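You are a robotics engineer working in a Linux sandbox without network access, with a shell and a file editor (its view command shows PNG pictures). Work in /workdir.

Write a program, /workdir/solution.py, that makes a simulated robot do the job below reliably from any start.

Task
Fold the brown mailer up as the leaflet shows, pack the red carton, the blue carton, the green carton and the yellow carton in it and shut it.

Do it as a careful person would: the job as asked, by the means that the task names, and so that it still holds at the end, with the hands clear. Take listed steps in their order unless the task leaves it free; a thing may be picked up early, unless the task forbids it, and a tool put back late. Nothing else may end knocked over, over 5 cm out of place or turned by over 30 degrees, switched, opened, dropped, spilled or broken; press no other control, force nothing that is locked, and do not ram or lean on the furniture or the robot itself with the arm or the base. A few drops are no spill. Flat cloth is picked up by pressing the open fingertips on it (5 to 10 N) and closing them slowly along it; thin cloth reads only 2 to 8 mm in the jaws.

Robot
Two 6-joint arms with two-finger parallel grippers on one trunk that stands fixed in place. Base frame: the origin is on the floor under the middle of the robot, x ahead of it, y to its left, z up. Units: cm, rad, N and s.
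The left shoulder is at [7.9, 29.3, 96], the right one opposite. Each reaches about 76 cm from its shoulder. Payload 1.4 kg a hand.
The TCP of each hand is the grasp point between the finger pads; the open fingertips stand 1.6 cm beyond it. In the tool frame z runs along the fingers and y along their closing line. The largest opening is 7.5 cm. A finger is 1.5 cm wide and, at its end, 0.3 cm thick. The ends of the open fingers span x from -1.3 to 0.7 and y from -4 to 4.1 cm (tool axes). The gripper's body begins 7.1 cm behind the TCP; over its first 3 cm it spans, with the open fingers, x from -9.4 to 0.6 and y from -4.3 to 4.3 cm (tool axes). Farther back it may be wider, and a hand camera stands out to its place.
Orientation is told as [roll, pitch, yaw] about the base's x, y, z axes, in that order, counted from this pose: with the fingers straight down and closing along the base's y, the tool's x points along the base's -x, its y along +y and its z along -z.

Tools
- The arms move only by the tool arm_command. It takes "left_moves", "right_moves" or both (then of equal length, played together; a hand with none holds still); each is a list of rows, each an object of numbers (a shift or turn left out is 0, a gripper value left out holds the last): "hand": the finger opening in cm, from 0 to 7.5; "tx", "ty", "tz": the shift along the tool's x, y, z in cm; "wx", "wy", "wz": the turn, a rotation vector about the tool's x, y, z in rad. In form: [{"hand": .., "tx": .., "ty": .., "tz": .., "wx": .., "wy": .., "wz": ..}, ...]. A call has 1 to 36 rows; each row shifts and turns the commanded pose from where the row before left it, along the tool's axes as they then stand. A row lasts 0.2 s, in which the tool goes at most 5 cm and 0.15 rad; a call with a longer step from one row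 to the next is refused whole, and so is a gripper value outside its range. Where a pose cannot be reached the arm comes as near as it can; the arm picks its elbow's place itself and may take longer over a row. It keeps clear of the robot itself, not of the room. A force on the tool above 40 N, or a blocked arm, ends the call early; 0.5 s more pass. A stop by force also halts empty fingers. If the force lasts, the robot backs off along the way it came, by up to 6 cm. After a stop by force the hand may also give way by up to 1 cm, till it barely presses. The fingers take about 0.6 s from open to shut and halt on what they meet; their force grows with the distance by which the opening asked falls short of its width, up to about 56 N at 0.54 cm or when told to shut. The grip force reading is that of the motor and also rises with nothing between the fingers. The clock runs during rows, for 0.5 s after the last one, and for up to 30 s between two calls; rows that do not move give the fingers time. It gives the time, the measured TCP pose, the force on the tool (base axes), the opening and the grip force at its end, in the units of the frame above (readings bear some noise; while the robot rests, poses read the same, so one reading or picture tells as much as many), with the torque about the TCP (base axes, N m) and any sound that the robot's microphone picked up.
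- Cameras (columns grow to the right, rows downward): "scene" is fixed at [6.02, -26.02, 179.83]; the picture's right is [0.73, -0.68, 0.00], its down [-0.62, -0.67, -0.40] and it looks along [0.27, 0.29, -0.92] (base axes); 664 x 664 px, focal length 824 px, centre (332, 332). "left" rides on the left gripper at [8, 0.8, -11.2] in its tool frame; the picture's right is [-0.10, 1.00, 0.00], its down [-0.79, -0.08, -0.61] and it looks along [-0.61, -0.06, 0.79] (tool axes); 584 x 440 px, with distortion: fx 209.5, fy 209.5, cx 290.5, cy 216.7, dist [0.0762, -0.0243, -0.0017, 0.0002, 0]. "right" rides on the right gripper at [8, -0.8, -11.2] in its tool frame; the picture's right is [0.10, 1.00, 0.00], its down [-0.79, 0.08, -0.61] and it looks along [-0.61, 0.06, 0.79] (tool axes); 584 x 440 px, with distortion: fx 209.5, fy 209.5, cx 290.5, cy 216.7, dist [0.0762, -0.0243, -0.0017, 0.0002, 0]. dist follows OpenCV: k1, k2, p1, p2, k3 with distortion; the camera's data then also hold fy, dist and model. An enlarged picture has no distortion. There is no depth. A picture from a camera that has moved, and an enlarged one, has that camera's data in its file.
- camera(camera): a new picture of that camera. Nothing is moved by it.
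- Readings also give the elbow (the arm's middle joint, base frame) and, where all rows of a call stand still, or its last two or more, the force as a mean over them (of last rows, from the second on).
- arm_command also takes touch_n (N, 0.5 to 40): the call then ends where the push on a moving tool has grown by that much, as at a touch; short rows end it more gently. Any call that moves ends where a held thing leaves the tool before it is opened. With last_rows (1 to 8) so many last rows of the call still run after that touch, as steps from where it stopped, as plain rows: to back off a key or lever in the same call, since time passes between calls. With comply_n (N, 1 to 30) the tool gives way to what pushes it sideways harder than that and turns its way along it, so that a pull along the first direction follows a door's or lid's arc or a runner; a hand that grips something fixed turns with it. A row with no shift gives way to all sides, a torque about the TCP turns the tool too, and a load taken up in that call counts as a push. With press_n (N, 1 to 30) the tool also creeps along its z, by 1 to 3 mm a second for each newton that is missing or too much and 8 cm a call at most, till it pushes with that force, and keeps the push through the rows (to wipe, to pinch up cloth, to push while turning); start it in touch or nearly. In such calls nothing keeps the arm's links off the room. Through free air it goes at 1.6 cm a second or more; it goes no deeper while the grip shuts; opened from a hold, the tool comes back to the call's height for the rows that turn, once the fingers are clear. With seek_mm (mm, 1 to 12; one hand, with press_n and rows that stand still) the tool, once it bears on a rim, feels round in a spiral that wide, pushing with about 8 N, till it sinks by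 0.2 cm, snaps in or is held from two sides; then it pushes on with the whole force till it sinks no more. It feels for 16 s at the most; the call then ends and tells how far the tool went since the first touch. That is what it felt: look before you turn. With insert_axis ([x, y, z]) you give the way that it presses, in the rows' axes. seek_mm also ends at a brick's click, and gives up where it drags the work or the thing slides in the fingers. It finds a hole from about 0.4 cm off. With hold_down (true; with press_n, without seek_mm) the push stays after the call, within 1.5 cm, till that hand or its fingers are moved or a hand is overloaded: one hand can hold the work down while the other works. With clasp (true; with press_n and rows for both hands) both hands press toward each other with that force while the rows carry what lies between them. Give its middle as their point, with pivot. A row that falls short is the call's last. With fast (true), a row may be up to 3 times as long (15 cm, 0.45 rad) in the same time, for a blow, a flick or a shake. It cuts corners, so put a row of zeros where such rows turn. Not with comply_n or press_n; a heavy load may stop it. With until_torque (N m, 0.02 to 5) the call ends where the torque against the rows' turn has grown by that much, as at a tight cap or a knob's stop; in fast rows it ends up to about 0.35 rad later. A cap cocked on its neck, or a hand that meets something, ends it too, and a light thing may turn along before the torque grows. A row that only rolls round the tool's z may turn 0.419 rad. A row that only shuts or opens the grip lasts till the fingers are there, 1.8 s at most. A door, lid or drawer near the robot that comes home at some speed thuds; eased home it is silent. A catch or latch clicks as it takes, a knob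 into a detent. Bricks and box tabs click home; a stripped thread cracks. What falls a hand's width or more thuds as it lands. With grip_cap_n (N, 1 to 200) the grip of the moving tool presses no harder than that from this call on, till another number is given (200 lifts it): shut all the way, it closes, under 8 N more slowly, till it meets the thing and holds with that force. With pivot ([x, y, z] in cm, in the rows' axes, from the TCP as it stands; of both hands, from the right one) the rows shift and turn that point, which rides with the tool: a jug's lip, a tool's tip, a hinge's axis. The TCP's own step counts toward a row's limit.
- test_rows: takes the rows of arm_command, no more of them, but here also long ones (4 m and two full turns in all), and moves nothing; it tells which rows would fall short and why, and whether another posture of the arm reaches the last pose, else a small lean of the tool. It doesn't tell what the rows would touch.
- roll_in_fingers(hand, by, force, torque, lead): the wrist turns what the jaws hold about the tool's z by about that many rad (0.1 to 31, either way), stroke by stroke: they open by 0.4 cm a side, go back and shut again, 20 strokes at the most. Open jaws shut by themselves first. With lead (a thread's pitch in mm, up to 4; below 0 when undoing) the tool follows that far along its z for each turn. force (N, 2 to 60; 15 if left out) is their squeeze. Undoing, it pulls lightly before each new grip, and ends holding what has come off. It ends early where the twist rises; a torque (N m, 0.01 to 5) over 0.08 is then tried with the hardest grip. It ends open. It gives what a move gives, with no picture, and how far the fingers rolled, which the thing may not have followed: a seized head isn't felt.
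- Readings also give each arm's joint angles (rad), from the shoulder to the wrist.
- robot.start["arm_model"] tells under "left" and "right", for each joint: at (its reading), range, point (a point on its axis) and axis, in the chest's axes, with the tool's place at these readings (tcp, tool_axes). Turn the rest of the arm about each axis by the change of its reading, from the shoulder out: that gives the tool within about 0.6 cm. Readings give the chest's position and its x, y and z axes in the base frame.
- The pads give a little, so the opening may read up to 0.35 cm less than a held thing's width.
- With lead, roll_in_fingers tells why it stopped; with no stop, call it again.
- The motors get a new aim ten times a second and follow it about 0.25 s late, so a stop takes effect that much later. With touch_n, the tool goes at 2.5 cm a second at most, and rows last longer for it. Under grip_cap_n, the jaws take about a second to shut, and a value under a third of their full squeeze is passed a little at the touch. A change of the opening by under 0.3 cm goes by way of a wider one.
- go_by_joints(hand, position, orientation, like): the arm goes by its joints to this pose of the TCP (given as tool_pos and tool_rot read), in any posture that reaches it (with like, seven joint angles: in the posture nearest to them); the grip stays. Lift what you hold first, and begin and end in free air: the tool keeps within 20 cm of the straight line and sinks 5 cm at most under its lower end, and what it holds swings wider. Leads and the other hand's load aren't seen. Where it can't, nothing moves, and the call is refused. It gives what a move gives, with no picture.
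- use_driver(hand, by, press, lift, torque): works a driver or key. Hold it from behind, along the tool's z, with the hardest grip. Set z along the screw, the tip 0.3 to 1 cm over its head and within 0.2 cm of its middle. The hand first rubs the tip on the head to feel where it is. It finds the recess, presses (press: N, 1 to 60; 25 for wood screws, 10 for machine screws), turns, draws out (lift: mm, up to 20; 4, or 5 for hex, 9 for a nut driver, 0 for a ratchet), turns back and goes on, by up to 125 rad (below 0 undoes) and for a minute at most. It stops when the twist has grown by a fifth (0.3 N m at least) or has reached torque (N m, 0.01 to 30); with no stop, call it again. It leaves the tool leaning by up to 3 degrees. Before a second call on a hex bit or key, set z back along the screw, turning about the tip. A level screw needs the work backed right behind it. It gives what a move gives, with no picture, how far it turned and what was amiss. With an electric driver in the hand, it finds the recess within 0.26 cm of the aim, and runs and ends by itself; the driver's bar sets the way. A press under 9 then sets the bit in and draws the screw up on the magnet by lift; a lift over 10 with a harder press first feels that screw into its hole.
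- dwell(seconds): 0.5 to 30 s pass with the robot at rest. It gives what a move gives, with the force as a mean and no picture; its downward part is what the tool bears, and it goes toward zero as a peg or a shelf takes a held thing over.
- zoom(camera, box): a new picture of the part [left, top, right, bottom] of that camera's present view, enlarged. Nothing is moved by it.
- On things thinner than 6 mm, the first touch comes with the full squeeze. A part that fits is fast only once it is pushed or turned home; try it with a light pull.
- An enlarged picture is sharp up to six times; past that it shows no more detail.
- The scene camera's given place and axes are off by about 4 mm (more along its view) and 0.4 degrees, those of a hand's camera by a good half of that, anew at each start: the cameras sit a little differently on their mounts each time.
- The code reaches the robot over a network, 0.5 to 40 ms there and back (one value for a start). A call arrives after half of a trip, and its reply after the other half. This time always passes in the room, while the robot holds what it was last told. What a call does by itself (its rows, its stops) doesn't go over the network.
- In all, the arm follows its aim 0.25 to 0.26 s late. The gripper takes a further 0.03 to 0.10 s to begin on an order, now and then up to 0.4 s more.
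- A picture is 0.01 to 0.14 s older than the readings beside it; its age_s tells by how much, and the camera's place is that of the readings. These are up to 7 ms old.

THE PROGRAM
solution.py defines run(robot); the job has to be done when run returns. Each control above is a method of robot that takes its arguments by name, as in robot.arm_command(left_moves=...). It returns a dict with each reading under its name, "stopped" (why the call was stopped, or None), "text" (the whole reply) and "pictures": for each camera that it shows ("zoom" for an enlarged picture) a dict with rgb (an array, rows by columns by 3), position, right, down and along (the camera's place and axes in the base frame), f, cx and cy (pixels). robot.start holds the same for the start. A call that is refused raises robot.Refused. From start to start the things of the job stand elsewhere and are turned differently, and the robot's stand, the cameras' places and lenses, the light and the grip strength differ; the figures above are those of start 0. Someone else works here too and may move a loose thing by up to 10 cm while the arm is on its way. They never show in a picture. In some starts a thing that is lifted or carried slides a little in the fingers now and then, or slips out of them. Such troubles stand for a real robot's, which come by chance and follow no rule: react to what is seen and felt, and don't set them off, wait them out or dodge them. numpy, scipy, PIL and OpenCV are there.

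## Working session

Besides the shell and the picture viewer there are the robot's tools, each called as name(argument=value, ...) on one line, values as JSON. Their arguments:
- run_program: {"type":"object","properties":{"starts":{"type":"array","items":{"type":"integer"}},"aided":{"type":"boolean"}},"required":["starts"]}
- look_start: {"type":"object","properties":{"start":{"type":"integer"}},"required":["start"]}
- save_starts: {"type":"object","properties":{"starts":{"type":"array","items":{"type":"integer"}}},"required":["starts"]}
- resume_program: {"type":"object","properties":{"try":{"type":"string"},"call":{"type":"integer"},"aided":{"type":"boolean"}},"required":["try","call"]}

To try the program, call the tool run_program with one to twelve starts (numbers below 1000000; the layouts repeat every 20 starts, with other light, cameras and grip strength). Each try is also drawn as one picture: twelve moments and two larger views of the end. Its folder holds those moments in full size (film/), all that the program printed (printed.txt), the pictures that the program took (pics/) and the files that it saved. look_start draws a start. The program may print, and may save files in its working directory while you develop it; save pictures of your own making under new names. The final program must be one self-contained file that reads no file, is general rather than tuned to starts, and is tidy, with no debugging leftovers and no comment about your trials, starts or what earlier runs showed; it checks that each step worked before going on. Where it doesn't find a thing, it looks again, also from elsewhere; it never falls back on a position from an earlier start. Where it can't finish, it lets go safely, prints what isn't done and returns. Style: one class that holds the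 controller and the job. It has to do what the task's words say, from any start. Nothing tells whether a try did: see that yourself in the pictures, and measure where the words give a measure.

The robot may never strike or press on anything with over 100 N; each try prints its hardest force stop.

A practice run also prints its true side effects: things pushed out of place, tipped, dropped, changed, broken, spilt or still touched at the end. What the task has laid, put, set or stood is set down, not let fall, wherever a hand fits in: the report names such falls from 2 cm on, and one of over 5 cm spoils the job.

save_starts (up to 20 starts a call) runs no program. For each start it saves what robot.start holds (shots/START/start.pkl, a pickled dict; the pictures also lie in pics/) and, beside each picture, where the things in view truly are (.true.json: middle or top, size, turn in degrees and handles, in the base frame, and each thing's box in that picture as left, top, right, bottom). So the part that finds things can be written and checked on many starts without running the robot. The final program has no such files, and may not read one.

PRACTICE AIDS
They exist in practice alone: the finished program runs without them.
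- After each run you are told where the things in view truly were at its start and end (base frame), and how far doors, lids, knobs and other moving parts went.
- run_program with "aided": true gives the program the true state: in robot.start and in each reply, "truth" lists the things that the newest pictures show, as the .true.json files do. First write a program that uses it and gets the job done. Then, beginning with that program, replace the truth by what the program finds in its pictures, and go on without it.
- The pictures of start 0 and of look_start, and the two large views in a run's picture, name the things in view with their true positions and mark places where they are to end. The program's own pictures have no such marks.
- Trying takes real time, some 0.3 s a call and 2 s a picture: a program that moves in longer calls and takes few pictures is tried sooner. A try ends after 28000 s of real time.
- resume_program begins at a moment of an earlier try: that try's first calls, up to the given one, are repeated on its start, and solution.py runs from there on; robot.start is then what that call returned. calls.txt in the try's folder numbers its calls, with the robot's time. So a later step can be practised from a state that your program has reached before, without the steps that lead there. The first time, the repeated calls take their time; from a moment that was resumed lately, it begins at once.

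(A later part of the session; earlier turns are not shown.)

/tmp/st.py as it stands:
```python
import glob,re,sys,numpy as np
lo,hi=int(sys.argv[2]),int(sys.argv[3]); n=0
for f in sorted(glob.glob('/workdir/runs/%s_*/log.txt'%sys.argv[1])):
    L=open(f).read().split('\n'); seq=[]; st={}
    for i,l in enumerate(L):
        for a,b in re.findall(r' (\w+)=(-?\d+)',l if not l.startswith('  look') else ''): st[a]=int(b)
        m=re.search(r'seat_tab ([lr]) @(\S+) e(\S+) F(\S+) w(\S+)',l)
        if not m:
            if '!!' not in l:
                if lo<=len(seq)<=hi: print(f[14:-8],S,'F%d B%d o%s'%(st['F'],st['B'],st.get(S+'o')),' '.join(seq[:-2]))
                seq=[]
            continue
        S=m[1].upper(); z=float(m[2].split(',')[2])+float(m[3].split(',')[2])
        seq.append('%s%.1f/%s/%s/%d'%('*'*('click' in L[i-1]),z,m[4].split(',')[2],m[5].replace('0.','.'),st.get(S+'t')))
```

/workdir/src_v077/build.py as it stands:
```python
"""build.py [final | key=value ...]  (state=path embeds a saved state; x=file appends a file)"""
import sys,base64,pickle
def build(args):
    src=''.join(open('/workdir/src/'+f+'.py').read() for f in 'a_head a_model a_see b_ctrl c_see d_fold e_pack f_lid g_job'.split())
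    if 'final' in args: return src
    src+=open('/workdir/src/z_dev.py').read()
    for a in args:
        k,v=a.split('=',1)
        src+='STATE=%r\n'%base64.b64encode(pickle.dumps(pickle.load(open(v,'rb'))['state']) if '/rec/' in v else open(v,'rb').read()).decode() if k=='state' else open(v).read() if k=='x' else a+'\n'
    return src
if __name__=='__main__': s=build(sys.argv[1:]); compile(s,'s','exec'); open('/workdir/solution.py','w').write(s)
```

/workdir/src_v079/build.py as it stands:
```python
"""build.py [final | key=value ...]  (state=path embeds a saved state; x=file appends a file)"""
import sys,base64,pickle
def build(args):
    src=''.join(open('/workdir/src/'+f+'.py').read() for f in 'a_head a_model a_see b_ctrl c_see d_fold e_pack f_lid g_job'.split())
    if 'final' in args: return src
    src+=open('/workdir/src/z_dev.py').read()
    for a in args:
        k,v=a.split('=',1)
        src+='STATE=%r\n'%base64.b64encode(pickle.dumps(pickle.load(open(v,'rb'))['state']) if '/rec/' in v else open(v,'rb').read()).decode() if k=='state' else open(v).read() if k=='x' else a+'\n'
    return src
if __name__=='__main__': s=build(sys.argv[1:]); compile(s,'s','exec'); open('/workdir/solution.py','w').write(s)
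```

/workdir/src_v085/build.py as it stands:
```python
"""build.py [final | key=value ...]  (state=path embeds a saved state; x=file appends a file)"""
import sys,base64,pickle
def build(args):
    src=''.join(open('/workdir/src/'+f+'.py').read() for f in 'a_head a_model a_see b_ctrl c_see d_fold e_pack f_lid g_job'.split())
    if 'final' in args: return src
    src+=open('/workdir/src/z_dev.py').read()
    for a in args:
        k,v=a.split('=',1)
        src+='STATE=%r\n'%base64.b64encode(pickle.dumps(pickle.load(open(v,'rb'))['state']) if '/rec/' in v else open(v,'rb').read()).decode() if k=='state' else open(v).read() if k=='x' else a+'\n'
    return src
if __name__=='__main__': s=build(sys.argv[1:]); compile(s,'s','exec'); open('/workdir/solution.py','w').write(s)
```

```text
truly, at the end (base frame, cm): brown mailer middle [38.1, 6.9, 74.1], turned -88.0 degrees; red carton middle [41.1, 10.2, 75.3], turned -89.0 degrees; brown mailer inside top [38.5, 6.9, 74.3], turned -88.0 degrees; blue carton middle [41.3, 3.1, 75.3], turned 89.0 degrees; green carton middle [37.6, 9.9, 75.3], turned -87.0 degrees; yellow carton middle [36.7, 3.3, 75.3], turned 94.0 degrees; brown mailer right wall top middle [38.3, -1.6, 79.7], turned to 81.3 degrees (shut 90.0, open 0.0); brown mailer left wall top middle [37.9, 15.4, 79.7], turned to 82.2 degrees (shut 90.0, open 0.0); brown mailer right outer wall middle [38.3, -1.9, 76.9], turned to 89.5 degrees (shut 90.0, open 0.0); brown mailer right front ear middle [35.2, -1.7, 76.9], turned to 89.4 degrees (shut 90.0, open 0.0); brown mailer right inner wall middle [38.3, -1.2, 77.1], turned to 97.8 degrees (shut 90.0, open 0.0); brown mailer left outer wall middle [37.8, 15.8, 76.9], turned to 89.5 degrees (shut 90.0, open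 0.0); brown mailer right lid wing middle [38.4, -0.7, 77.4], turned to 93.0 degrees (shut 90.0, open 0.0); brown mailer right back ear middle [41.2, -1.5, 76.7], turned to 89.5 degrees (shut 90.0, open 0.0); brown mailer left inner wall middle [37.9, 15.1, 77.1], turned to 97.0 degrees (shut 90.0, open 0.0); brown mailer left back ear middle [40.7, 15.5, 76.7], turned to 89.5 degrees (shut 90.0, open 0.0)
truly, parts that move: brown mailer left outer wall turns from 90 (shut) to 0 (open) degrees: -0 at the start, -0 to 90.5 on the way, 89.5 at the end; brown mailer left wall top turns from 90 (shut) to 0 (open) degrees: -0 at the start, -0 to 98.6 on the way, 82.2 at the end; brown mailer left front ear turns from 90 (shut) to 0 (open) degrees: -0 at the start, -29 to 143 on the way, 89.4 at the end; brown mailer left inner wall turns from 90 (shut) to 0 (open) degrees: -0 at the start, -0 to 111 on the way, 97 at the end; brown mailer left back ear turns from 90 (shut) to 0 (open) degrees: 0 at the start, -19.2 to 142 on the way, 89.5 at the end; brown mailer front wall turns from 90 (shut) to 0 (open) degrees: 0 at the start, 0 to 148.9 on the way, 85.7 at the end; brown mailer back wall turns from 90 (shut) to 0 (open) degrees: -0 at the start, -0 to 151.4 on the way, 91.4 at the end; brown mailer left lid wing turns from 90 (shut) to 0 (open) degrees: 0 at the start, 0 to 162.1 on the way, 92.8 at the end

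start 165: the program ran to its end; ended at 925 s after 628 calls; force stops 0; side effects: none; picture: runs/086_start165/film.png
truly, at the start (base frame, cm): brown mailer middle [28.4, 12.2, 74.1], turned -108.0 degrees; red carton middle [43.8, 31.5, 75.0], turned 138.0 degrees; brown mailer inside top [28.8, 12.1, 74.3], turned -108.0 degrees; blue carton middle [54.0, -16.3, 75.0], turned 176.0 degrees; green carton middle [52.7, 26.7, 75.0], turned -38.0 degrees; yellow carton middle [39.6, -14.4, 75.0], turned -95.0 degrees; brown mailer right wall top middle [23.7, -1.7, 74.1], turned to -0.0 degrees (shut 90.0, open 0.0); brown mailer right outer wall middle [24.7, 1.2, 74.1], turned to -0.0 degrees (shut 90.0, open 0.0); brown mailer right inner wall middle [22.8, -4.6, 74.1], turned to -0.0 degrees (shut 90.0, open 0.0); brown mailer right back ear middle [32.3, -0.4, 74.1], turned to 0.0 degrees (shut 90.0, open 0.0); brown mailer left wall top middle [33.0, 26.1, 74.1], turned to -0.0 degrees (shut 90.0, open 0.0); brown mailer left outer wall middle [32.1, 23.2, 74.1], turned to -0.0 degrees (shut 90.0, open 0.0); brown mailer right front ear middle [17.6, 4.5, 74.1], turned to -0.0 degrees (shut 90.0, open 0.0); brown mailer left inner wall middle [34.0, 29.0, 74.1], turned to -0.0 degrees (shut 90.0, open 0.0); brown mailer left front ear middle [24.4, 24.8, 74.1], turned to -0.0 degrees (shut 90.0, open 0.0); brown mailer right lid wing middle [40.2, -2.0, 74.1], turned to 0.0 degrees (shut 90.0, open 0.0)
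truly, at the end (base frame, cm): brown mailer middle [37.9, 0.5, 74.1], turned -88.0 degrees; red carton middle [41.0, 3.9, 75.3], turned 90.0 degrees; brown mailer inside top [38.3, 0.5, 74.3], turned -88.0 degrees; blue carton middle [41.3, -3.2, 75.3], turned -88.0 degrees; yellow carton middle [36.5, -3.2, 75.3], turned -87.0 degrees; brown mailer right wall top middle [38.2, -8.0, 79.7], turned to 80.6 degrees (shut 90.0, open 0.0); brown mailer left wall top middle [37.6, 9.0, 79.7], turned to 81.4 degrees (shut 90.0, open 0.0); brown mailer right outer wall middle [38.2, -8.3, 76.9], turned to 89.6 degrees (shut 90.0, open 0.0); brown mailer left outer wall middle [37.6, 9.4, 76.9], turned to 89.5 degrees (shut 90.0, open 0.0); brown mailer right front ear middle [35.0, -8.1, 76.9], turned to 89.4 degrees (shut 90.0, open 0.0); brown mailer right inner wall middle [38.1, -7.6, 77.1], turned to 98.6 degrees (shut 90.0, open 0.0); brown mailer left back ear middle [40.4, 9.1, 76.7], turned to 89.5 degrees (shut 90.0, open 0.0); brown mailer left inner wall middle [37.6, 8.7, 77.1], turned to 97.7 degrees (shut 90.0, open 0.0); brown mailer right back ear middle [41.0, -7.9, 76.7], turned to 89.5 degrees (shut 90.0, open 0.0); brown mailer right lid wing middle [38.2, -7.1, 77.4], turned to 92.9 degrees (shut 90.0, open 0.0); brown mailer left front ear middle [34.5, 8.9, 76.9], turned to 89.4 degrees (shut 90.0, open 0.0)
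truly, parts that move: brown mailer right wall top turns from 90 (shut) to 0 (open) degrees: -0 at the start, -0.9 to 97.6 on the way, 80.6 at the end; brown mailer right outer wall turns from 90 (shut) to 0 (open) degrees: -0 at the start, -0.2 to 90.5 on the way, 89.6 at the end; brown mailer right inner wall turns from 90 (shut) to 0 (open) degrees: -0 at the start, -0 to 111.3 on the way, 98.6 at the end; brown mailer right back ear turns from 90 (shut) to 0 (open) degrees: 0 at the start, -43.5 to 144.4 on the way, 89.5 at the end; brown mailer left wall top turns from 90 (shut) to 0 (open) degrees: -0 at the start, -0 to 98.5 on the way, 81.4 at the end; brown mailer left outer wall turns from 90 (shut) to 0 (open) degrees: -0 at the start, -0 to 90.5 on the way, 89.5 at the end; brown mailer right front ear turns from 90 (shut) to 0 (open) degrees: -0 at the start, -34.5 to 144.5 on the way, 89.4 at the end; brown mailer left inner wall turns from 90 (shut) to 0 (open) degrees: -0 at the start, -0 to 109.3 on the way, 97.7 at the end

start 166: the program ran to its end; ended at 977 s after 667 calls; force stops 0; side effects: none; picture: runs/086_start166/film.png
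truly, at the start (base frame, cm): brown mailer middle [32.4, 2.1, 74.1], turned -100.0 degrees; red carton middle [44.3, 18.9, 75.0], turned -96.0 degrees; brown mailer inside top [32.8, 2.0, 74.3], turned -100.0 degrees; blue carton middle [42.2, -16.4, 75.0], turned -178.0 degrees; green carton middle [54.6, 18.0, 75.0], turned -107.0 degrees; yellow carton middle [53.7, -17.7, 75.0], turned 48.0 degrees; brown mailer left outer wall middle [34.3, 13.5, 74.1], turned to -0.0 degrees (shut 90.0, open 0.0); brown mailer left front ear middle [26.5, 13.9, 74.1], turned to -0.0 degrees (shut 90.0, open 0.0); brown mailer left wall top middle [34.8, 16.5, 74.1], turned to -0.0 degrees (shut 90.0, open 0.0); brown mailer left inner wall middle [35.3, 19.5, 74.1], turned to -0.0 degrees (shut 90.0, open 0.0); brown mailer left back ear middle [41.8, 11.3, 74.1], turned to 0.0 degrees (shut 90.0, open 0.0); brown mailer front wall middle [24.6, 3.4, 74.1], turned to 0.0 degrees (shut 90.0, open 0.0); brown mailer back wall middle [40.2, 0.7, 74.1], turned to -0.0 degrees (shut 90.0, open 0.0); brown mailer left lid wing middle [49.5, 9.0, 74.1], turned to 0.0 degrees (shut 90.0, open 0.0); brown mailer lid middle [47.8, -0.5, 74.1], turned to -0.0 degrees (shut 90.0, open 0.0); brown mailer right front ear middle [22.9, -7.2, 74.1], turned to -0.0 degrees (shut 90.0, open 0.0)
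truly, at the end (base frame, cm): brown mailer middle [36.3, 0.9, 74.1], turned -88.0 degrees; red carton middle [39.3, 4.3, 75.3], turned -87.0 degrees; brown mailer inside top [36.7, 0.9, 74.3], turned -88.0 degrees; blue carton middle [39.4, -2.5, 75.3], turned -85.0 degrees; yellow carton middle [34.8, -2.9, 75.3], turned 92.0 degrees; brown mailer right wall top middle [36.6, -7.7, 79.7], turned to 79.7 degrees (shut 90.0, open 0.0); brown mailer left wall top middle [35.9, 9.4, 79.7], turned to 84.9 degrees (shut 90.0, open 0.0); brown mailer right outer wall middle [36.6, -8.0, 76.9], turned to 89.6 degrees (shut 90.0, open 0.0); brown mailer left outer wall middle [35.9, 9.7, 76.9], turned to 89.5 degrees (shut 90.0, open 0.0); brown mailer right front ear middle [33.5, -7.8, 76.9], turned to 89.4 degrees (shut 90.0, open 0.0); brown mailer right inner wall middle [36.6, -7.3, 77.1], turned to 99.4 degrees (shut 90.0, open 0.0); brown mailer left back ear middle [38.8, 9.5, 76.7], turned to 89.4 degrees (shut 90.0, open 0.0); brown mailer left inner wall middle [35.9, 9.0, 77.0], turned to 94.3 degrees (shut 90.0, open 0.0); brown mailer left front ear middle [32.8, 9.2, 76.9], turned to 89.4 degrees (shut 90.0, open 0.0); brown mailer right back ear middle [39.4, -7.5, 76.7], turned to 89.5 degrees (shut 90.0, open 0.0); brown mailer right lid wing middle [36.6, -6.7, 77.4], turned to 93.9 degrees (shut 90.0, open 0.0)
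truly, parts that move: brown mailer left outer wall turns from 90 (shut) to 0 (open) degrees: -0 at the start, -0.3 to 90.5 on the way, 89.5 at the end; brown mailer left front ear turns from 90 (shut) to 0 (open) degrees: -0 at the start, -33.1 to 145.3 on the way, 89.4 at the end; brown mailer left wall top turns from 90 (shut) to 0 (open) degrees: -0 at the start, -1 to 98.7 on the way, 84.9 at the end; brown mailer left inner wall turns from 90 (shut) to 0 (open) degrees: -0 at the start, -0 to 112.3 on the way, 94.3 at the end; brown mailer left back ear turns from 90 (shut) to 0 (open) degrees: 0 at the start, -37.2 to 144.8 on the way, 89.4 at the end; brown mailer front wall turns from 90 (shut) to 0 (open) degrees: 0 at the start, 0 to 149.9 on the way, 85.8 at the end; brown mailer back wall turns from 90 (shut) to 0 (open) degrees: -0 at the start, -0.1 to 150.4 on the way, 91.4 at the end; brown mailer left lid wing turns from 90 (shut) to 0 (open) degrees: 0 at the start, -1.3 to 162.1 on the way, 92.8 at the end

start 167: the program ran to its end; ended at 972 s after 641 calls; force stops 0; side effects: none; picture: runs/086_start167/film.png
truly, at the start (base frame, cm): brown mailer middle [33.9, -9.4, 74.1], turned -103.0 degrees; red carton middle [32.7, 15.1, 75.0], turned 103.0 degrees; brown mailer inside top [34.3, -9.5, 74.3], turned -103.0 degrees; blue carton middle [39.7, -30.4, 75.0], turned 135.0 degrees; green carton middle [54.3, 12.8, 75.0], turned 170.0 degrees; yellow carton middle [51.2, -30.7, 75.0], turned 10.0 degrees; brown mailer left front ear middle [28.8, 2.8, 74.1], turned to -0.0 degrees (shut 90.0, open 0.0); brown mailer left outer wall middle [36.5, 1.9, 74.1], turned to -0.0 degrees (shut 90.0, open 0.0);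 brown mailer left wall top middle [37.2, 4.9, 74.1], turned to -0.0 degrees (shut 90.0, open 0.0); brown mailer left inner wall middle [37.9, 7.9, 74.1], turned to -0.0 degrees (shut 90.0, open 0.0); brown mailer front wall middle [26.2, -7.6, 74.1], turned to 0.0 degrees (shut 90.0, open 0.0); brown mailer right outer wall middle [31.3, -20.7, 74.1], turned to -0.0 degrees (shut 90.0, open 0.0); brown mailer right wall top middle [30.6, -23.7, 74.1], turned to -0.0 degrees (shut 90.0, open 0.0); brown mailer right back ear middle [39.0, -21.6, 74.1], turned to 0.0 degrees (shut 90.0, open 0.0); brown mailer right inner wall middle [29.9, -26.6, 74.1], turned to -0.0 degrees (shut 90.0, open 0.0); brown mailer right front ear middle [23.9, -18.1, 74.1], turned to -0.0 degrees (shut 90.0, open 0.0)
truly, at the end (base frame, cm): brown mailer middle [37.7, -1.3, 74.1], turned -89.0 degrees; red carton middle [40.9, 2.4, 75.3], turned 91.0 degrees; brown mailer inside top [38.1, -1.2, 74.3], turned -89.0 degrees; blue carton middle [40.9, -4.7, 75.3], turned -87.0 degrees; green carton middle [36.1, 2.2, 75.3], turned 90.0 degrees; yellow carton middle [36.4, -5.0, 75.3], turned 89.0 degrees; brown mailer right wall top middle [37.8, -9.8, 79.7], turned to 80.7 degrees (shut 90.0, open 0.0); brown mailer left wall top middle [37.5, 7.3, 79.7], turned to 80.4 degrees (shut 90.0, open 0.0); brown mailer right outer wall middle [37.8, -10.1, 76.9], turned to 89.6 degrees (shut 90.0, open 0.0); brown mailer left outer wall middle [37.5, 7.6, 76.9], turned to 89.6 degrees (shut 90.0, open 0.0); brown mailer right front ear middle [34.7, -9.8, 76.9], turned to 89.4 degrees (shut 90.0, open 0.0); brown mailer right inner wall middle [37.8, -9.4, 77.1], turned to 98.4 degrees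 (shut 90.0, open 0.0); brown mailer right back ear middle [40.7, -9.7, 76.7], turned to 89.5 degrees (shut 90.0, open 0.0); brown mailer left inner wall middle [37.5, 6.9, 77.1], turned to 98.7 degrees (shut 90.0, open 0.0); brown mailer right lid wing middle [37.9, -8.8, 77.4], turned to 94.0 degrees (shut 90.0, open 0.0); brown mailer left back ear middle [40.4, 7.3, 76.7], turned to 89.5 degrees (shut 90.0, open 0.0)
truly, parts that move: brown mailer left front ear turns from 90 (shut) to 0 (open) degrees: -0 at the start, -36 to 143.8 on the way, 89.4 at the end; brown mailer left outer wall turns from 90 (shut) to 0 (open) degrees: -0 at the start, -0.2 to 90.5 on the way, 89.6 at the end; brown mailer left wall top turns from 90 (shut) to 0 (open) degrees: -0 at the start, -1 to 99 on the way, 80.4 at the end; brown mailer left inner wall turns from 90 (shut) to 0 (open) degrees: -0 at the start, -0 to 111.7 on the way, 98.7 at the end; brown mailer front wall turns from 90 (shut) to 0 (open) degrees: 0 at the start, 0 to 150.7 on the way, 84.9 at the end; brown mailer right outer wall turns from 90 (shut) to 0 (open) degrees: -0 at the start, -0 to 90.5 on the way, 89.6 at the end; brown mailer right wall top turns from 90 (shut) to 0 (open) degrees: -0 at the start, -0 to 98.3 on the way, 80.7 at the end; brown mailer right back ear turns from 90 (shut) to 0 (open) degrees: 0 at the start, -19.7 to 139.4 on the way, 89.5 at the end

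start 168: the program ran to its end; ended at 1048 s after 701 calls; force stops 0; side effects: none; picture: runs/086_start168/film.png
truly, at the start (base frame, cm): brown mailer middle [29.9, 7.9, 74.1], turned -100.0 degrees; red carton middle [50.1, 27.5, 75.0], turned -148.0 degrees; brown mailer inside top [30.3, 7.9, 74.3], turned -100.0 degrees; blue carton middle [42.4, -10.4, 75.0], turned 145.0 degrees; green carton middle [59.4, 37.2, 75.0], turned -179.0 degrees; yellow carton middle [53.3, -9.3, 75.0], turned -28.0 degrees; brown mailer right back ear middle [35.7, -3.9, 74.1], turned to 0.0 degrees (shut 90.0, open 0.0); brown mailer right wall top middle [27.4, -6.6, 74.1], turned to -0.0 degrees (shut 90.0, open 0.0); brown mailer right outer wall middle [27.9, -3.5, 74.1], turned to -0.0 degrees (shut 90.0, open 0.0); brown mailer right inner wall middle [26.9, -9.5, 74.1], turned to -0.0 degrees (shut 90.0, open 0.0); brown mailer right lid wing middle [43.7, -4.3, 74.1], turned to 0.0 degrees (shut 90.0, open 0.0); brown mailer right front ear middle [20.4, -1.4, 74.1], turned to -0.0 degrees (shut 90.0, open 0.0); brown mailer back wall middle [37.7, 6.6, 74.1], turned to -0.0 degrees (shut 90.0, open 0.0); brown mailer lid middle [45.3, 5.3, 74.1], turned to -0.0 degrees (shut 90.0, open 0.0); brown mailer front wall middle [22.1, 9.2, 74.1], turned to 0.0 degrees (shut 90.0, open 0.0); brown mailer tuck flap middle [52.6, 4.1, 74.1], turned to -0.0 degrees (shut 90.0, open 0.0)
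truly, at the end (base frame, cm): brown mailer middle [37.4, 4.2, 74.1], turned -89.0 degrees; red carton middle [40.6, 7.5, 75.3], turned 91.0 degrees; brown mailer inside top [37.8, 4.2, 74.3], turned -89.0 degrees; blue carton middle [40.7, 0.2, 75.3], turned 91.0 degrees; green carton middle [35.9, 7.7, 75.3], turned 91.0 degrees; yellow carton middle [36.1, 0.5, 75.3], turned 95.0 degrees; brown mailer right wall top middle [37.6, -4.4, 79.7], turned to 80.9 degrees (shut 90.0, open 0.0); brown mailer left wall top middle [37.3, 12.7, 79.7], turned to 80.3 degrees (shut 90.0, open 0.0); brown mailer right outer wall middle [37.6, -4.7, 76.9], turned to 89.6 degrees (shut 90.0, open 0.0); brown mailer left outer wall middle [37.3, 13.0, 76.9], turned to 89.6 degrees (shut 90.0, open 0.0); brown mailer right front ear middle [34.4, -4.4, 77.0], turned to 89.4 degrees (shut 90.0, open 0.0); brown mailer right inner wall middle [37.6, -4.0, 77.1], turned to 98.2 degrees (shut 90.0, open 0.0); brown mailer left inner wall middle [37.3, 12.3, 77.1], turned to 98.8 degrees (shut 90.0, open 0.0); brown mailer right back ear middle [40.4, -4.3, 76.7], turned to 89.5 degrees (shut 90.0, open 0.0); brown mailer left back ear middle [40.1, 12.7, 76.7], turned to 89.5 degrees (shut 90.0, open 0.0); brown mailer left front ear middle [34.1, 12.6, 77.0], turned to 89.4 degrees (shut 90.0, open 0.0)
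truly, parts that move: brown mailer right back ear turns from 90 (shut) to 0 (open) degrees: 0 at the start, -52.8 to 143.8 on the way, 89.5 at the end; brown mailer right wall top turns from 90 (shut) to 0 (open) degrees: -0 at the start, -0.7 to 98.9 on the way, 80.9 at the end; brown mailer right outer wall turns from 90 (shut) to 0 (open) degrees: -0 at the start, -1 to 90.5 on the way, 89.6 at the end; brown mailer right inner wall turns from 90 (shut) to 0 (open) degrees: -0 at the start, -0 to 111.1 on the way, 98.2 at the end; brown mailer right lid wing turns from 90 (shut) to 0 (open) degrees: 0 at the start, -1.3 to 164.8 on the way, 94.5 at the end; brown mailer right front ear turns from 90 (shut) to 0 (open) degrees: -0 at the start, -28.5 to 145.6 on the way, 89.4 at the end; brown mailer back wall turns from 90 (shut) to 0 (open) degrees: -0 at the start, -0.1 to 154.5 on the way, 91.4 at the end; brown mailer lid turns from 90 (shut) to 0 (open) degrees: -0 at the start, -5 to 91.3 on the way, 91.3 at the end

start 170: the program ran to its end; ended at 989 s after 653 calls; force stops 0; side effects: none; picture: runs/086_start170/film.png
truly, at the start (base frame, cm): brown mailer middle [41.6, 9.3, 74.1], turned -115.0 degrees; red carton middle [54.9, 30.6, 75.0], turned 147.0 degrees; brown mailer inside top [41.9, 9.1, 74.3], turned -115.0 degrees; blue carton middle [47.2, -12.3, 75.0], turned 166.0 degrees; green carton middle [58.8, 19.8, 75.0], turned -65.0 degrees; yellow carton middle [61.2, -12.1, 75.0], turned -148.0 degrees; brown mailer left front ear middle [39.0, 22.3, 74.1], turned to -0.0 degrees (shut 90.0, open 0.0); brown mailer front wall middle [34.4, 12.5, 74.1], turned to 0.0 degrees (shut 90.0, open 0.0); brown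 mailer left outer wall middle [46.4, 19.8, 74.1], turned to -0.0 degrees (shut 90.0, open 0.0); brown mailer left wall top middle [47.7, 22.6, 74.1], turned to -0.0 degrees (shut 90.0, open 0.0); brown mailer left inner wall middle [48.9, 25.4, 74.1], turned to -0.0 degrees (shut 90.0, open 0.0); brown mailer right front ear middle [30.1, 2.7, 74.1], turned to -0.0 degrees (shut 90.0, open 0.0); brown mailer left back ear middle [53.1, 15.8, 74.1], turned to 0.0 degrees (shut 90.0, open 0.0); brown mailer back wall middle [48.8, 6.0, 74.1], turned to -0.0 degrees (shut 90.0, open 0.0); brown mailer right outer wall middle [36.8, -1.3, 74.1], turned to -0.0 degrees (shut 90.0, open 0.0); brown mailer right wall top middle [35.5, -4.1, 74.1], turned to -0.0 degrees (shut 90.0, open 0.0)
truly, at the end (base frame, cm): brown mailer middle [37.6, 2.8, 74.1], turned -88.0 degrees; red carton middle [40.8, 6.5, 75.3], turned 92.0 degrees; brown mailer inside top [38.0, 2.8, 74.3], turned -88.0 degrees; blue carton middle [36.2, 6.6, 75.3], turned -88.0 degrees; green carton middle [40.9, -0.7, 75.3], turned -88.0 degrees; yellow carton middle [36.3, -0.9, 75.3], turned -88.0 degrees; brown mailer left wall top middle [37.4, 11.3, 79.7], turned to 81.3 degrees (shut 90.0, open 0.0); brown mailer right wall top middle [37.9, -5.7, 79.7], turned to 80.4 degrees (shut 90.0, open 0.0); brown mailer left outer wall middle [37.4, 11.6, 76.9], turned to 89.5 degrees (shut 90.0, open 0.0); brown mailer right outer wall middle [37.9, -6.1, 76.9], turned to 89.6 degrees (shut 90.0, open 0.0); brown mailer left inner wall middle [37.4, 10.9, 77.1], turned to 97.9 degrees (shut 90.0, open 0.0); brown mailer left back ear middle [40.2, 11.4, 76.7], turned to 89.5 degrees (shut 90.0, open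 0.0); brown mailer right front ear middle [34.8, -5.8, 76.9], turned to 89.4 degrees (shut 90.0, open 0.0); brown mailer left front ear middle [34.3, 11.2, 76.9], turned to 89.4 degrees (shut 90.0, open 0.0); brown mailer right inner wall middle [37.9, -5.4, 77.1], turned to 98.7 degrees (shut 90.0, open 0.0); brown mailer left lid wing middle [37.5, 10.3, 77.4], turned to 93.6 degrees (shut 90.0, open 0.0)
truly, parts that move: brown mailer left front ear turns from 90 (shut) to 0 (open) degrees: -0 at the start, -64.2 to 143.9 on the way, 89.4 at the end; brown mailer front wall turns from 90 (shut) to 0 (open) degrees: 0 at the start, 0 to 158.2 on the way, 85.9 at the end; brown mailer left outer wall turns from 90 (shut) to 0 (open) degrees: -0 at the start, -0 to 90.5 on the way, 89.5 at the end; brown mailer left wall top turns from 90 (shut) to 0 (open) degrees: -0 at the start, -0 to 98.9 on the way, 81.3 at the end; brown mailer left inner wall turns from 90 (shut) to 0 (open) degrees: -0 at the start, -0 to 111.9 on the way, 97.9 at the end; brown mailer right front ear turns from 90 (shut) to 0 (open) degrees: -0 at the start, -64.2 to 145.7 on the way, 89.4 at the end; brown mailer left back ear turns from 90 (shut) to 0 (open) degrees: 0 at the start, -50.5 to 144.2 on the way, 89.5 at the end; brown mailer back wall turns from 90 (shut) to 0 (open) degrees: -0 at the start, -0 to 154.4 on the way, 91.4 at the end

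start 174: the program ran to its end; ended at 923 s after 606 calls; force stops 0; side effects: none; picture: runs/086_start174/film.png
truly, at the start (base frame, cm): brown mailer middle [33.5, 0.3, 74.1], turned -83.0 degrees; red carton middle [50.5, 20.3, 75.0], turned -134.0 degrees; brown mailer inside top [33.9, 0.3, 74.3], turned -83.0 degrees; blue carton middle [49.8, -21.6, 75.0], turned 89.0 degrees; green carton middle [58.0, 20.4, 75.0], turned 83.0 degrees; yellow carton middle [55.6, -16.1, 75.0], turned -110.0 degrees; brown mailer right inner wall middle [35.6, -17.3, 74.1], turned to -0.0 degrees (shut 90.0, open 0.0); brown mailer left inner wall middle [31.3, 17.8, 74.1], turned to -0.0 degrees (shut 90.0, open 0.0); brown mailer right wall top middle [35.3, -14.3, 74.1], turned to -0.0 degrees (shut 90.0, open 0.0); brown mailer left wall top middle [31.7, 14.8, 74.1], turned to -0.0 degrees (shut 90.0, open 0.0)
truly, at the end (base frame, cm): brown mailer middle [38.1, 0.6, 74.1], turned -87.0 degrees; red carton middle [41.0, 4.3, 75.3], turned 91.0 degrees; brown mailer inside top [38.5, 0.7, 74.3], turned -87.0 degrees; blue carton middle [41.5, -2.9, 75.3], turned 94.0 degrees; yellow carton middle [36.7, -2.9, 75.3], turned -86.0 degrees; brown mailer right wall top middle [38.6, -7.9, 79.7], turned to 81.2 degrees (shut 90.0, open 0.0); brown mailer left wall top middle [37.7, 9.1, 79.7], turned to 80.5 degrees (shut 90.0, open 0.0); brown mailer right outer wall middle [38.6, -8.2, 76.9], turned to 89.5 degrees (shut 90.0, open 0.0); brown mailer right front ear middle [35.4, -8.0, 77.0], turned to 89.4 degrees (shut 90.0, open 0.0); brown mailer right inner wall middle [38.5, -7.5, 77.1], turned to 97.9 degrees (shut 90.0,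 open 0.0); brown mailer left outer wall middle [37.7, 9.5, 76.9], turned to 89.6 degrees (shut 90.0, open 0.0); brown mailer right lid wing middle [38.6, -7.0, 77.4], turned to 92.9 degrees (shut 90.0, open 0.0); brown mailer right back ear middle [41.4, -7.7, 76.7], turned to 89.5 degrees (shut 90.0, open 0.0); brown mailer left back ear middle [40.5, 9.3, 76.7], turned to 89.5 degrees (shut 90.0, open 0.0); brown mailer left inner wall middle [37.7, 8.8, 77.1], turned to 98.6 degrees (shut 90.0, open 0.0); brown mailer left lid wing middle [37.8, 8.2, 77.4], turned to 92.9 degrees (shut 90.0, open 0.0)
truly, parts that move: brown mailer right inner wall turns from 90 (shut) to 0 (open) degrees: -0 at the start, -0 to 110.9 on the way, 97.9 at the end; brown mailer left inner wall turns from 90 (shut) to 0 (open) degrees: -0 at the start, -0 to 111.1 on the way, 98.6 at the end; brown mailer right wall top turns from 90 (shut) to 0 (open) degrees: -0 at the start, -0.9 to 99.2 on the way, 81.2 at the end; brown mailer left wall top turns from 90 (shut) to 0 (open) degrees: -0 at the start, -0.9 to 98.7 on the way, 80.5 at the end; brown mailer left outer wall turns from 90 (shut) to 0 (open) degrees: -0 at the start, -0 to 90.5 on the way, 89.6 at the end; brown mailer left front ear turns from 90 (shut) to 0 (open) degrees: -0 at the start, -39.3 to 145.1 on the way, 89.4 at the end; brown mailer left back ear turns from 90 (shut) to 0 (open) degrees: 0 at the start, -4.2 to 141.1 on the way, 89.5 at the end; brown mailer right front ear turns from 90 (shut) to 0 (open) degrees: -0 at the start, -39.3 to 145.4 on the way, 89.4 at the end
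```

```bash
cd /workdir && python3 dev/sum.py 086; python3 /tmp/st.py 086 0 99 | awk '{printf "%d ", NF-5}'; echo; python3 /tmp/st.py 086 15 99
```

```text
## 160 |1@81 |2@119 Lbe15 B12 Lbe32 B27 Lbe35 B89 |3@191 F48 F89 |4@241 Lbe80 Lfe84 Rbe89 Rfe85 |5@328 Ro47 Ro90 Lo48 Lo90 |6@422 |7@577 T63(+4) Lw92 Rw96 |8@651 Lid30 T63 Lid96(+6) T90 Lid93 T90 |9@718 {The mailer is folded, packed and shut.} END box 33.1,0.7,0.1/0 Lid=91 T=88 Lw=93 Rw=96
## 161 |1@81 |2@83 Lbe10 B29 Lbe31 B90 |3@135 F48 F92(+4) |4@185 Lbe80 Lfe80 Rbe83 Rfe84 |5@272 Ro47 Ro90 Lo47 Lo90 |6@371 {moving yellow carton: yellow carton is not where it was} |7@524 T65(+5) Lw93 Rw97(+5?) |8@602 Lid32 T65 Lid93(+4) T83(-6) Lid94 T87 |9@667 {The mailer is folded, packed and shut.} END box 37.3,2.9,1.9/0 Lid=91 T=88 Lw=94 Rw=92
## 162 |1@81 |2@83 Rbe10 Rbe28 <W 117 6> B21 Rbe33 B24 Rbe36 B91 |3@177 F47 F90 |4@227 Lbe80 Lfe84 Rbe80 Rfe80 |5@314 Ro47 Ro90 Lo48 Lo90 |6@420 |7@529 T70(+5) Lw96 Rw94 |8@607 Lid31 T68 Lid94 T81(-7) Lid95(+4?) T87 |9@672 {The mailer is folded, packed and shut.} END box 37.9,1.0,3.2/0 Lid=91 T=88 Lw=95 Rw=92
## 163 |1@79 |2@81 Rbe11 B29 Rbe31 B89 |3@132 F48 F90 |4@182 Lbe82 Lfe80 Rbe81 Rfe81 |5@269 Ro48 Ro52 Rt40(-16?) Ri56(+15) Ro90 Lo47 Lo90 |6@407 |7@516 T68 Lw97(+4?) Rw94 |8@594 Lid30 T68 Lid92 T88 Lid92 T84(-4?) |9@659 {The mailer is folded, packed and shut.} END box 38.1,8.3,2.4/0 Lid=91 T=88 Lw=93 Rw=93
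## 165 |1@81 |2@98 Lbe16 B28 Lbe29 B89 |3@150 F47 F89 |4@200 Lbe83 Lfe80 Rbe80 Rfe81 |5@287 Ro48 Ro90 Lo47 Lo90 |6@373 |7@487 T68(+4) Lw93 Rw96 |8@565 Lid33 T68 Lid96(+6) T90 Lid92 T95(+7?) |9@628 {The mailer is folded, packed and shut.} END box 37.9,0.5,1.4/0 Lid=91 T=88 Lw=93 Rw=93
## 166 |1@79 |2@115 Rbe13 B17 Rbe31 <GUARD 159 pose> B23 Rbe33 B89 |3@186 F47 F89 |4@236 Lbe80 Lfe80 Rbe81 Rfe81 |5@323 Ro46 Ro90 Lo48 Lo90 |6@421 |7@524 T71(+4) Lw93 Rw97 |8@602 Lid30 T73 Lid96(+5) T81(-7) Lid95(+4?) T87 |9@667 {The mailer is folded, packed and shut.} END box 36.3,1.0,2.4/0 Lid=91 T=88 Lw=93 Rw=94
## 167 |1@81 |2@98 Lbe17 B29 Lbe31 B89 |3@149 F50 F90 |4@199 Lbe80 Lfe81 Rbe80 Rfe75(-8) |5@286 Ro47 Ro90 Lo47 Lo90 |6@393 |7@503 T65(+4) Lw93 Rw96 |8@578 Lid30 T67 Lid93(+6) T87(-4) Lid93 T87 |9@641 {The mailer is folded, packed and shut.} END box 37.7,-0.5,0.8/0 Lid=91 T=88 Lw=95 Rw=94
## 168 |1@81 |2@83 Rbe10 B10 Rbe33 B28 Rbe36 B89 |3@156 F48 F89 |4@206 Lbe78 Lfe84 Rbe80 Rfe81 |5@293 Ro47 Ro90 Lo47 Lo90 |6@405 |7@563 T67(+4) Lw96 Rw94 |8@641 Lid29 T69(+4?) Lid96(+6) T87 Lid96(+5?) T90 |9@701 {The mailer is folded, packed and shut.} END box 37.4,4.6,1.6/0 Lid=91 T=88 Lw=94 Rw=94
## 170 <CAL left 14 0.15,0.08,0.11,0.11,0.30,0.12> |1@79 |2@98 Rbe8 Rbe30 B29 Rbe34 B89 |3@159 F48 F95 |4@210 Lbe81 Lfe80 Rbe82 Rfe81 |5@297 Ro48 Ro90 Lo48 Lo90 |6@401 |7@510 T70(+4) Lw93 Rw95 |8@588 Lid32 T69 Lid92 T88 Lid92 T88 |9@653 {The mailer is folded, packed and shut.} END box 37.7,3.0,2.8/0 Lid=91 T=88 Lw=94 Rw=94
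## 172 |1@79 |2@96 Rbe9 Rbe27 <W 135 9> B4(+4?) Rbe42(+7) B28 Rbe38 B89 <GUARD 190 Rbe -25>-25(-5)> |3@191 F50 F89 |4@241 Lbe80 Lfe84 Rbe82 Rfe84 |5@328 Ro47 Ro90 Lo48 Lo90 |6@421 |7@546 T68(+4) Lw91 Rw96 |8@620 Lid31 T66 Lid96(+6) T136(+46) <GUARD 669 T 90>136(90)> Lid96(+5?) T90 |9@684 {The mailer is folded, packed and shut.} END box 37.1,2.8,1.1/0 Lid=91 T=88 Lw=92 Rw=94
## 173 |1@79 |2@81 Lbe15 B28 Lbe32 B89 |3@132 <W 144 6> <W 151 16> F52 F89 |4@200 Lbe83 Lfe80 Rbe84 Rfe83 |5@287 Ro47 Ro90 Lo48 Lo90 |6@387 |7@553 T69 Lw93 Rw97 |8@631 Lid31 T69 Lid96(+5) T96(+7) Lid95(+4?) T86 |9@692 {The mailer is folded, packed and shut.} END box 33.6,7.8,2.3/0 Lid=91 T=88 Lw=94 Rw=95
## 174 |1@79 |2@81 Lbe13 <GUARD 105 pose> B28 Lbe30 B89 |3@132 F49 F91 |4@182 Lbe80 Lfe80 Rbe80 Rfe81 |5@269 Ro48 Ro90 Lo48 Lo90 |6@364 |7@472 T69(+5) Lw96 Rw93 |8@547 Lid30 T67 Lid87 T91 Lid93 T85 |9@606 {The mailer is folded, packed and shut.} END box 37.9,0.2,3.4/0 Lid=91 T=88 Lw=93 Rw=93
Traceback (most recent call last):
  File "/tmp/st.py", line 10, in <module>
    if lo<=len(seq)<=hi: print(f[14:-8],S,'F%d B%d o%s'%(st['F'],st['B'],st.get(S+'o')),' '.join(seq[:-2]))
                                        ^
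NameError: name 'S' is not defined
```

```bash
cd /workdir && python3 /tmp/st.py 086 1 99 | awk '{printf "%d ", NF-5}'; echo; python3 /tmp/st.py 086 19 99; sed -n '/MARK 3/,/MARK 4/p' runs/086_start173/log.txt | cut -c1-170 | head -32
```

```text
0 1 0 2 2 0 0 0 2 2 2 0 0 2 2 2 0 0 2 2 0 0 0 0 2 2 0 2 0 0 0 2 2 0 0 1 0 2 2 0 2 2 2 0 0 2 2 0 2 2 2 2 0 0 2 2 2 0 2 2 0 2 2 0 2 0 2 2 0 2 2 0 2 0 2 1 
== MARK 3 call 132 t 181.4 box 30.7,7.6,-17.7/0 B=89 Lid=6 Lbe=-8 Rbe=-19
-- lifting the front wall
133 184 withdraw l @-0.0,16.8,0.3 e-0.1,-0.0,0.0 F0,-0,8 w0.01  box 30.7,7.6,-17.7/0
134 185 withdraw l @0.0,16.8,3.8 e0.1,0.1,-0.2 F-0,1,-2 w0.01  box 30.7,7.6,-17.7/0
135 187 withdraw l @-7.2,22.9,14.0 e0.0,0.2,-0.3 F1,3,-1 w7.51  box 30.7,7.6,-17.7/0
  look 136 30.7,7.6,-18.2 | err -0.0,0.0,-0.5
139 192 approach l @4.8,16.5,11.7 e-0.0,-0.0,-0.2 F3,3,-1 w4.95 STRAIN19 box 30.7,7.6,-17.7/0
140 194 take_lid l @5.1,6.2,8.0 e-0.1,0.1,-0.2 F0,-2,2 w4.95 STRAIN5 box 30.7,7.6,-17.7/0
141 196 pinch l @5.1,6.2,8.0 e0.1,0.0,-0.1 F-3,-2,1 w0.20 STRAIN5 box 31.3,7.0,-13.7/0
142 197 carry l @5.1,6.2,8.0 e-0.9,-0.2,0.0 F2,1,-0 w0.20  box 33.0,6.7,8.3/4 Lo=4
143 198 hold_lid l @5.1,6.2,8.0 e-0.3,-0.1,0.0 F-1,-0,0 w0.20  box 33.7,6.9,9.3/4
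  WIDE look 144 6
  look 144 33.8,7.3,10.0 | err 0.1,0.3,0.7 tip-5
150 205 lift_front l @9.8,6.2,6.5 e0.4,-0.1,0.3 F-3,-1,2 w0.20  box 35.4,6.7,12.3/19 B=73 Lbe=-4
157 212 look r @-4.0,27.0,22.0 e-0.2,0.1,0.1 F-4,-3,-2 w7.50  box 35.2,6.7,12.3/19
162 219 look r @4.0,20.0,30.0 e-0.2,-0.2,0.2 F-5,0,-3 w7.50  box 35.1,6.7,12.3/19
  WIDE look 151 16
  look 151 35.0,6.9,12.5 | err -0.0,0.2,0.2
167 228 approach r @-10.3,5.0,7.5 e-0.4,0.2,-0.2 F-0,1,0 w7.04  box 35.1,6.7,12.3/20
168 229 lift_front r @-7.7,3.5,4.2 e-0.1,0.2,0.0 F-2,2,1 w7.04  box 35.1,6.7,12.3/20
169 231 pinch r @-7.7,3.5,4.2 e0.7,-0.4,0.5 F0,-1,4 w0.23  box 34.5,6.8,11.3/8 F=57 B=61
170 232 withdraw l @8.9,6.4,6.5 e0.1,0.0,0.1 F1,0,1 w4.03  box 34.3,6.8,10.3/9 B=65 Lo=2
171 234 withdraw l @11.7,16.5,9.7 e0.1,0.0,-0.1 F4,1,-3 w4.03  box 34.3,6.8,10.3/9 Lfe=-1
172 237 withdraw l @5.2,23.4,14.0 e0.3,-0.2,-0.1 F-1,1,-0 w7.50  box 34.3,6.8,10.3/9
173 243 lift_front r @-4.5,3.5,3.6 e0.9,-0.7,0.3 F-2,1,2 w0.23  box 36.4,7.6,13.3/4 F=99 B=68 Lfe=-4
174 245 lift_front r @-6.8,3.5,2.9 e-0.3,-0.4,-0.0 F1,-1,1 w0.23  box 34.3,7.1,11.3/0 F=64 Lfe=-1
175 246 carry r @-6.8,3.5,2.9 e0.0,-0.4,0.2 F0,2,1 w0.23  box 35.9,8.0,-0.7/1 F=62
176 247 withdraw r @-6.8,3.5,2.9 e-0.0,0.0,0.1 F-2,4,2 w3.93  box 35.9,7.8,-0.7/0 F=53 B=70
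177 249 withdraw r @-9.1,5.2,7.0 e0.0,-0.0,-0.0 F2,-2,-1 w3.93  box 35.9,7.8,-0.7/0
178 252 withdraw r @0.0,24.0,14.0 e0.2,0.3,-0.1 F-4,-0,0 w7.44  box 35.9,7.8,-0.7/0
  look 179 35.8,7.8,-1.2 [F=52] | err -0.0,0.0,-0.5
-- folding the front
```

```bash
cd /workdir && sed -i 's/seat_tab (\[lr\])/(?:seat_tab|squeeze) ([lr])/' /tmp/st.py; python3 /tmp/st.py 086 1 99 | awk '{printf "%d ", NF-5}'; echo; python3 /tmp/st.py 086 20 99; cat dev/rec.py; cat dev/pics.py; ls dev
```

```text
5 13 4 19 19 11 3 4 12 6 4 16 6 11 20 11 24 16 11 11 6 12 12 7 12 
086_start161 L F88 B87 o90 2.8/3/.85/69 2.8/1/1.34/71 2.2/6/1.42/73 2.4/-9/.90/73 2.3/4/.90/73 2.3/11/.90/73 2.5/-2/1.39/75 2.0/0/1.39/75 2.1/-1/.85/75 2.1/11/.85/75 2.0/20/.84/75 2.3/0/1.37/75 2.1/3/1.37/75 2.2/-1/.90/78 2.2/3/.90/78 2.2/8/.90/78 2.4/-1/1.39/78 2.1/2/1.39/78 *2.3/-2/.87/78
086_start162 R F88 B88 o90 3.0/2/.87/70 3.0/1/1.46/70 2.1/3/1.46/70 2.2/-8/.90/70 2.2/4/.90/70 2.2/6/.90/72 2.2/-3/1.42/75 2.0/2/1.42/75 2.1/-2/.86/75 2.1/11/.86/75 1.9/22/.86/75 2.1/-2/1.36/77 2.0/1/1.36/77 2.1/-0/.89/77 2.0/4/.89/77 2.0/14/.89/79 2.2/-3/1.40/79 2.0/1/1.40/79 *2.1/-0/.86/79
086_start167 L F88 B87 o90 2.5/2/1.70/81 2.7/-7/.84/68 2.8/-2/1.38/72 2.1/8/1.44/72 2.2/-3/.87/72 2.2/9/.87/72 2.1/16/.87/72 2.2/-2/1.38/76 2.0/1/1.38/76 2.1/0/.89/76 2.0/18/.89/76 1.9/24/.89/78 2.1/-2/1.34/78 1.9/1/1.34/78 1.9/1/.91/78 2.0/8/.91/78 1.9/14/.91/78 2.1/-2/1.40/78 2.0/1/1.40/78 *2.1/-2/.87/80
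086_start168 L F88 B88 o90 2.6/-1/.83/70 2.6/-0/1.47/70 2.0/2/1.47/70 2.1/-2/.93/70 2.1/4/.93/70 2.0/10/.94/75 2.1/-2/1.41/75 2.0/2/1.41/75 2.1/-2/.88/75 2.1/12/.88/75 2.0/20/.88/77 2.2/-1/1.36/77 2.0/2/1.36/77 2.1/-2/.92/77 2.0/5/.92/77 2.0/11/.92/77 2.2/-0/1.38/77 2.0/2/1.38/77 2.2/-2/.87/77 2.1/14/.87/77 2.0/22/.87/77 2.2/-2/1.36/77 2.0/2/1.36/77 *2.0/-1/.91/80
import sys,time,json,glob; sys.path[:0]=['/workdir/dev','/workdir/src']
from build import build
exec(compile(build([]),'sol','exec'))
class Play:
    def __init__(s,pic): s.pic=pic
    def camera(s,camera): return dict(pictures={camera:s.pic})
    def zoom(s,**k): return dict(pictures=dict(zoom=s.pic))
def raw(f):
    d=pickle.load(open(f,'rb')); d['f']=f; return d
def load(d):
    if isinstance(d,str): d=raw(d)
    j=MailerJob.__new__(MailerJob); j.__dict__.update(thaw(d['state'])); pic=dict(d['pic']); pic['rgb']=cv2.imdecode(pic['rgb'],1); j.robot=Play(pic); j.rgb=pic['rgb']; j.n=d['n']
    return j,j.view(j.why['eye'])
def draw(rgb,v,state,col=(0,255,0)):
    P,N,k,sil=contours(v,shape_of(state)); im=rgb[...,::-1].copy(); e=cv2.Canny((v.blocked<999).astype('u1')*255,50,100)>0; im[e]=(255,0,0)
    for p,s in zip(project(v.camera,P),sil): cv2.circle(im,tuple((p*4).astype(int)),6,col if s else (0,0,255),-1,cv2.LINE_AA,2)
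    return im
def sheet(ims,cols,size,out='/tmp/m.png'):
    T=[]
    for im in ims:
        k=size/max(im.shape[:2]); im=cv2.resize(im,None,fx=k,fy=k,interpolation=cv2.INTER_AREA); t=np.zeros((size,size,3),'u1'); t[:im.shape[0],:im.shape[1]]=im[:size,:size]; T.append(t)
    T+=[T[0]*0]*(-len(T)%cols); cv2.imwrite(out,np.vstack([np.hstack(T[i:i+cols]) for i in range(0,len(T),cols)]))
"pics.py SIZE run:start:call ..."
from rec import *
F=['/workdir/runs/%s/rec/%04d.pkl'%(a.split(':')[0].replace('_','_start'),int(a.split(':')[1])) for a in sys.argv[2:]]
sheet([cv2.imdecode(raw(f)['pic']['rgb'],1)[...,::-1] for f in F],2 if len(F)==4 else min(len(F),3),int(sys.argv[1]))
a1.py
a10.py
a11.py
a12.py
a2.py
a3.py
a4.py
a5.py
a6.py
a7.py
a8.py
a9.py
all0.png
all1.png
arm0.py
b.sh
cal14.pkl
cal14.py
cal9.pkl
d.sh
dry.py
ed.py
evc.py
evl.py
exp0.py
exp1.py
film.py
g.sh
geo0.py
h.sh
hinge.py
kin.py
l.sh
last.py
lay.py
lay2.py
lib0.py
looks.py
m.png
m2.png
mc.py
mk.sh
model.py
mont.py
off.py
old_side.py
pics.py
plan.py
rec.py
rect.png
rect_raw.png
s.png
scn.py
shot.py
shw.py
sim.py
sim2.py
st1.py
st2.py
st3.py
st4.py
st5.py
st6.py
st7.py
sum.py
t1.py
v.sh
vis0.py
```

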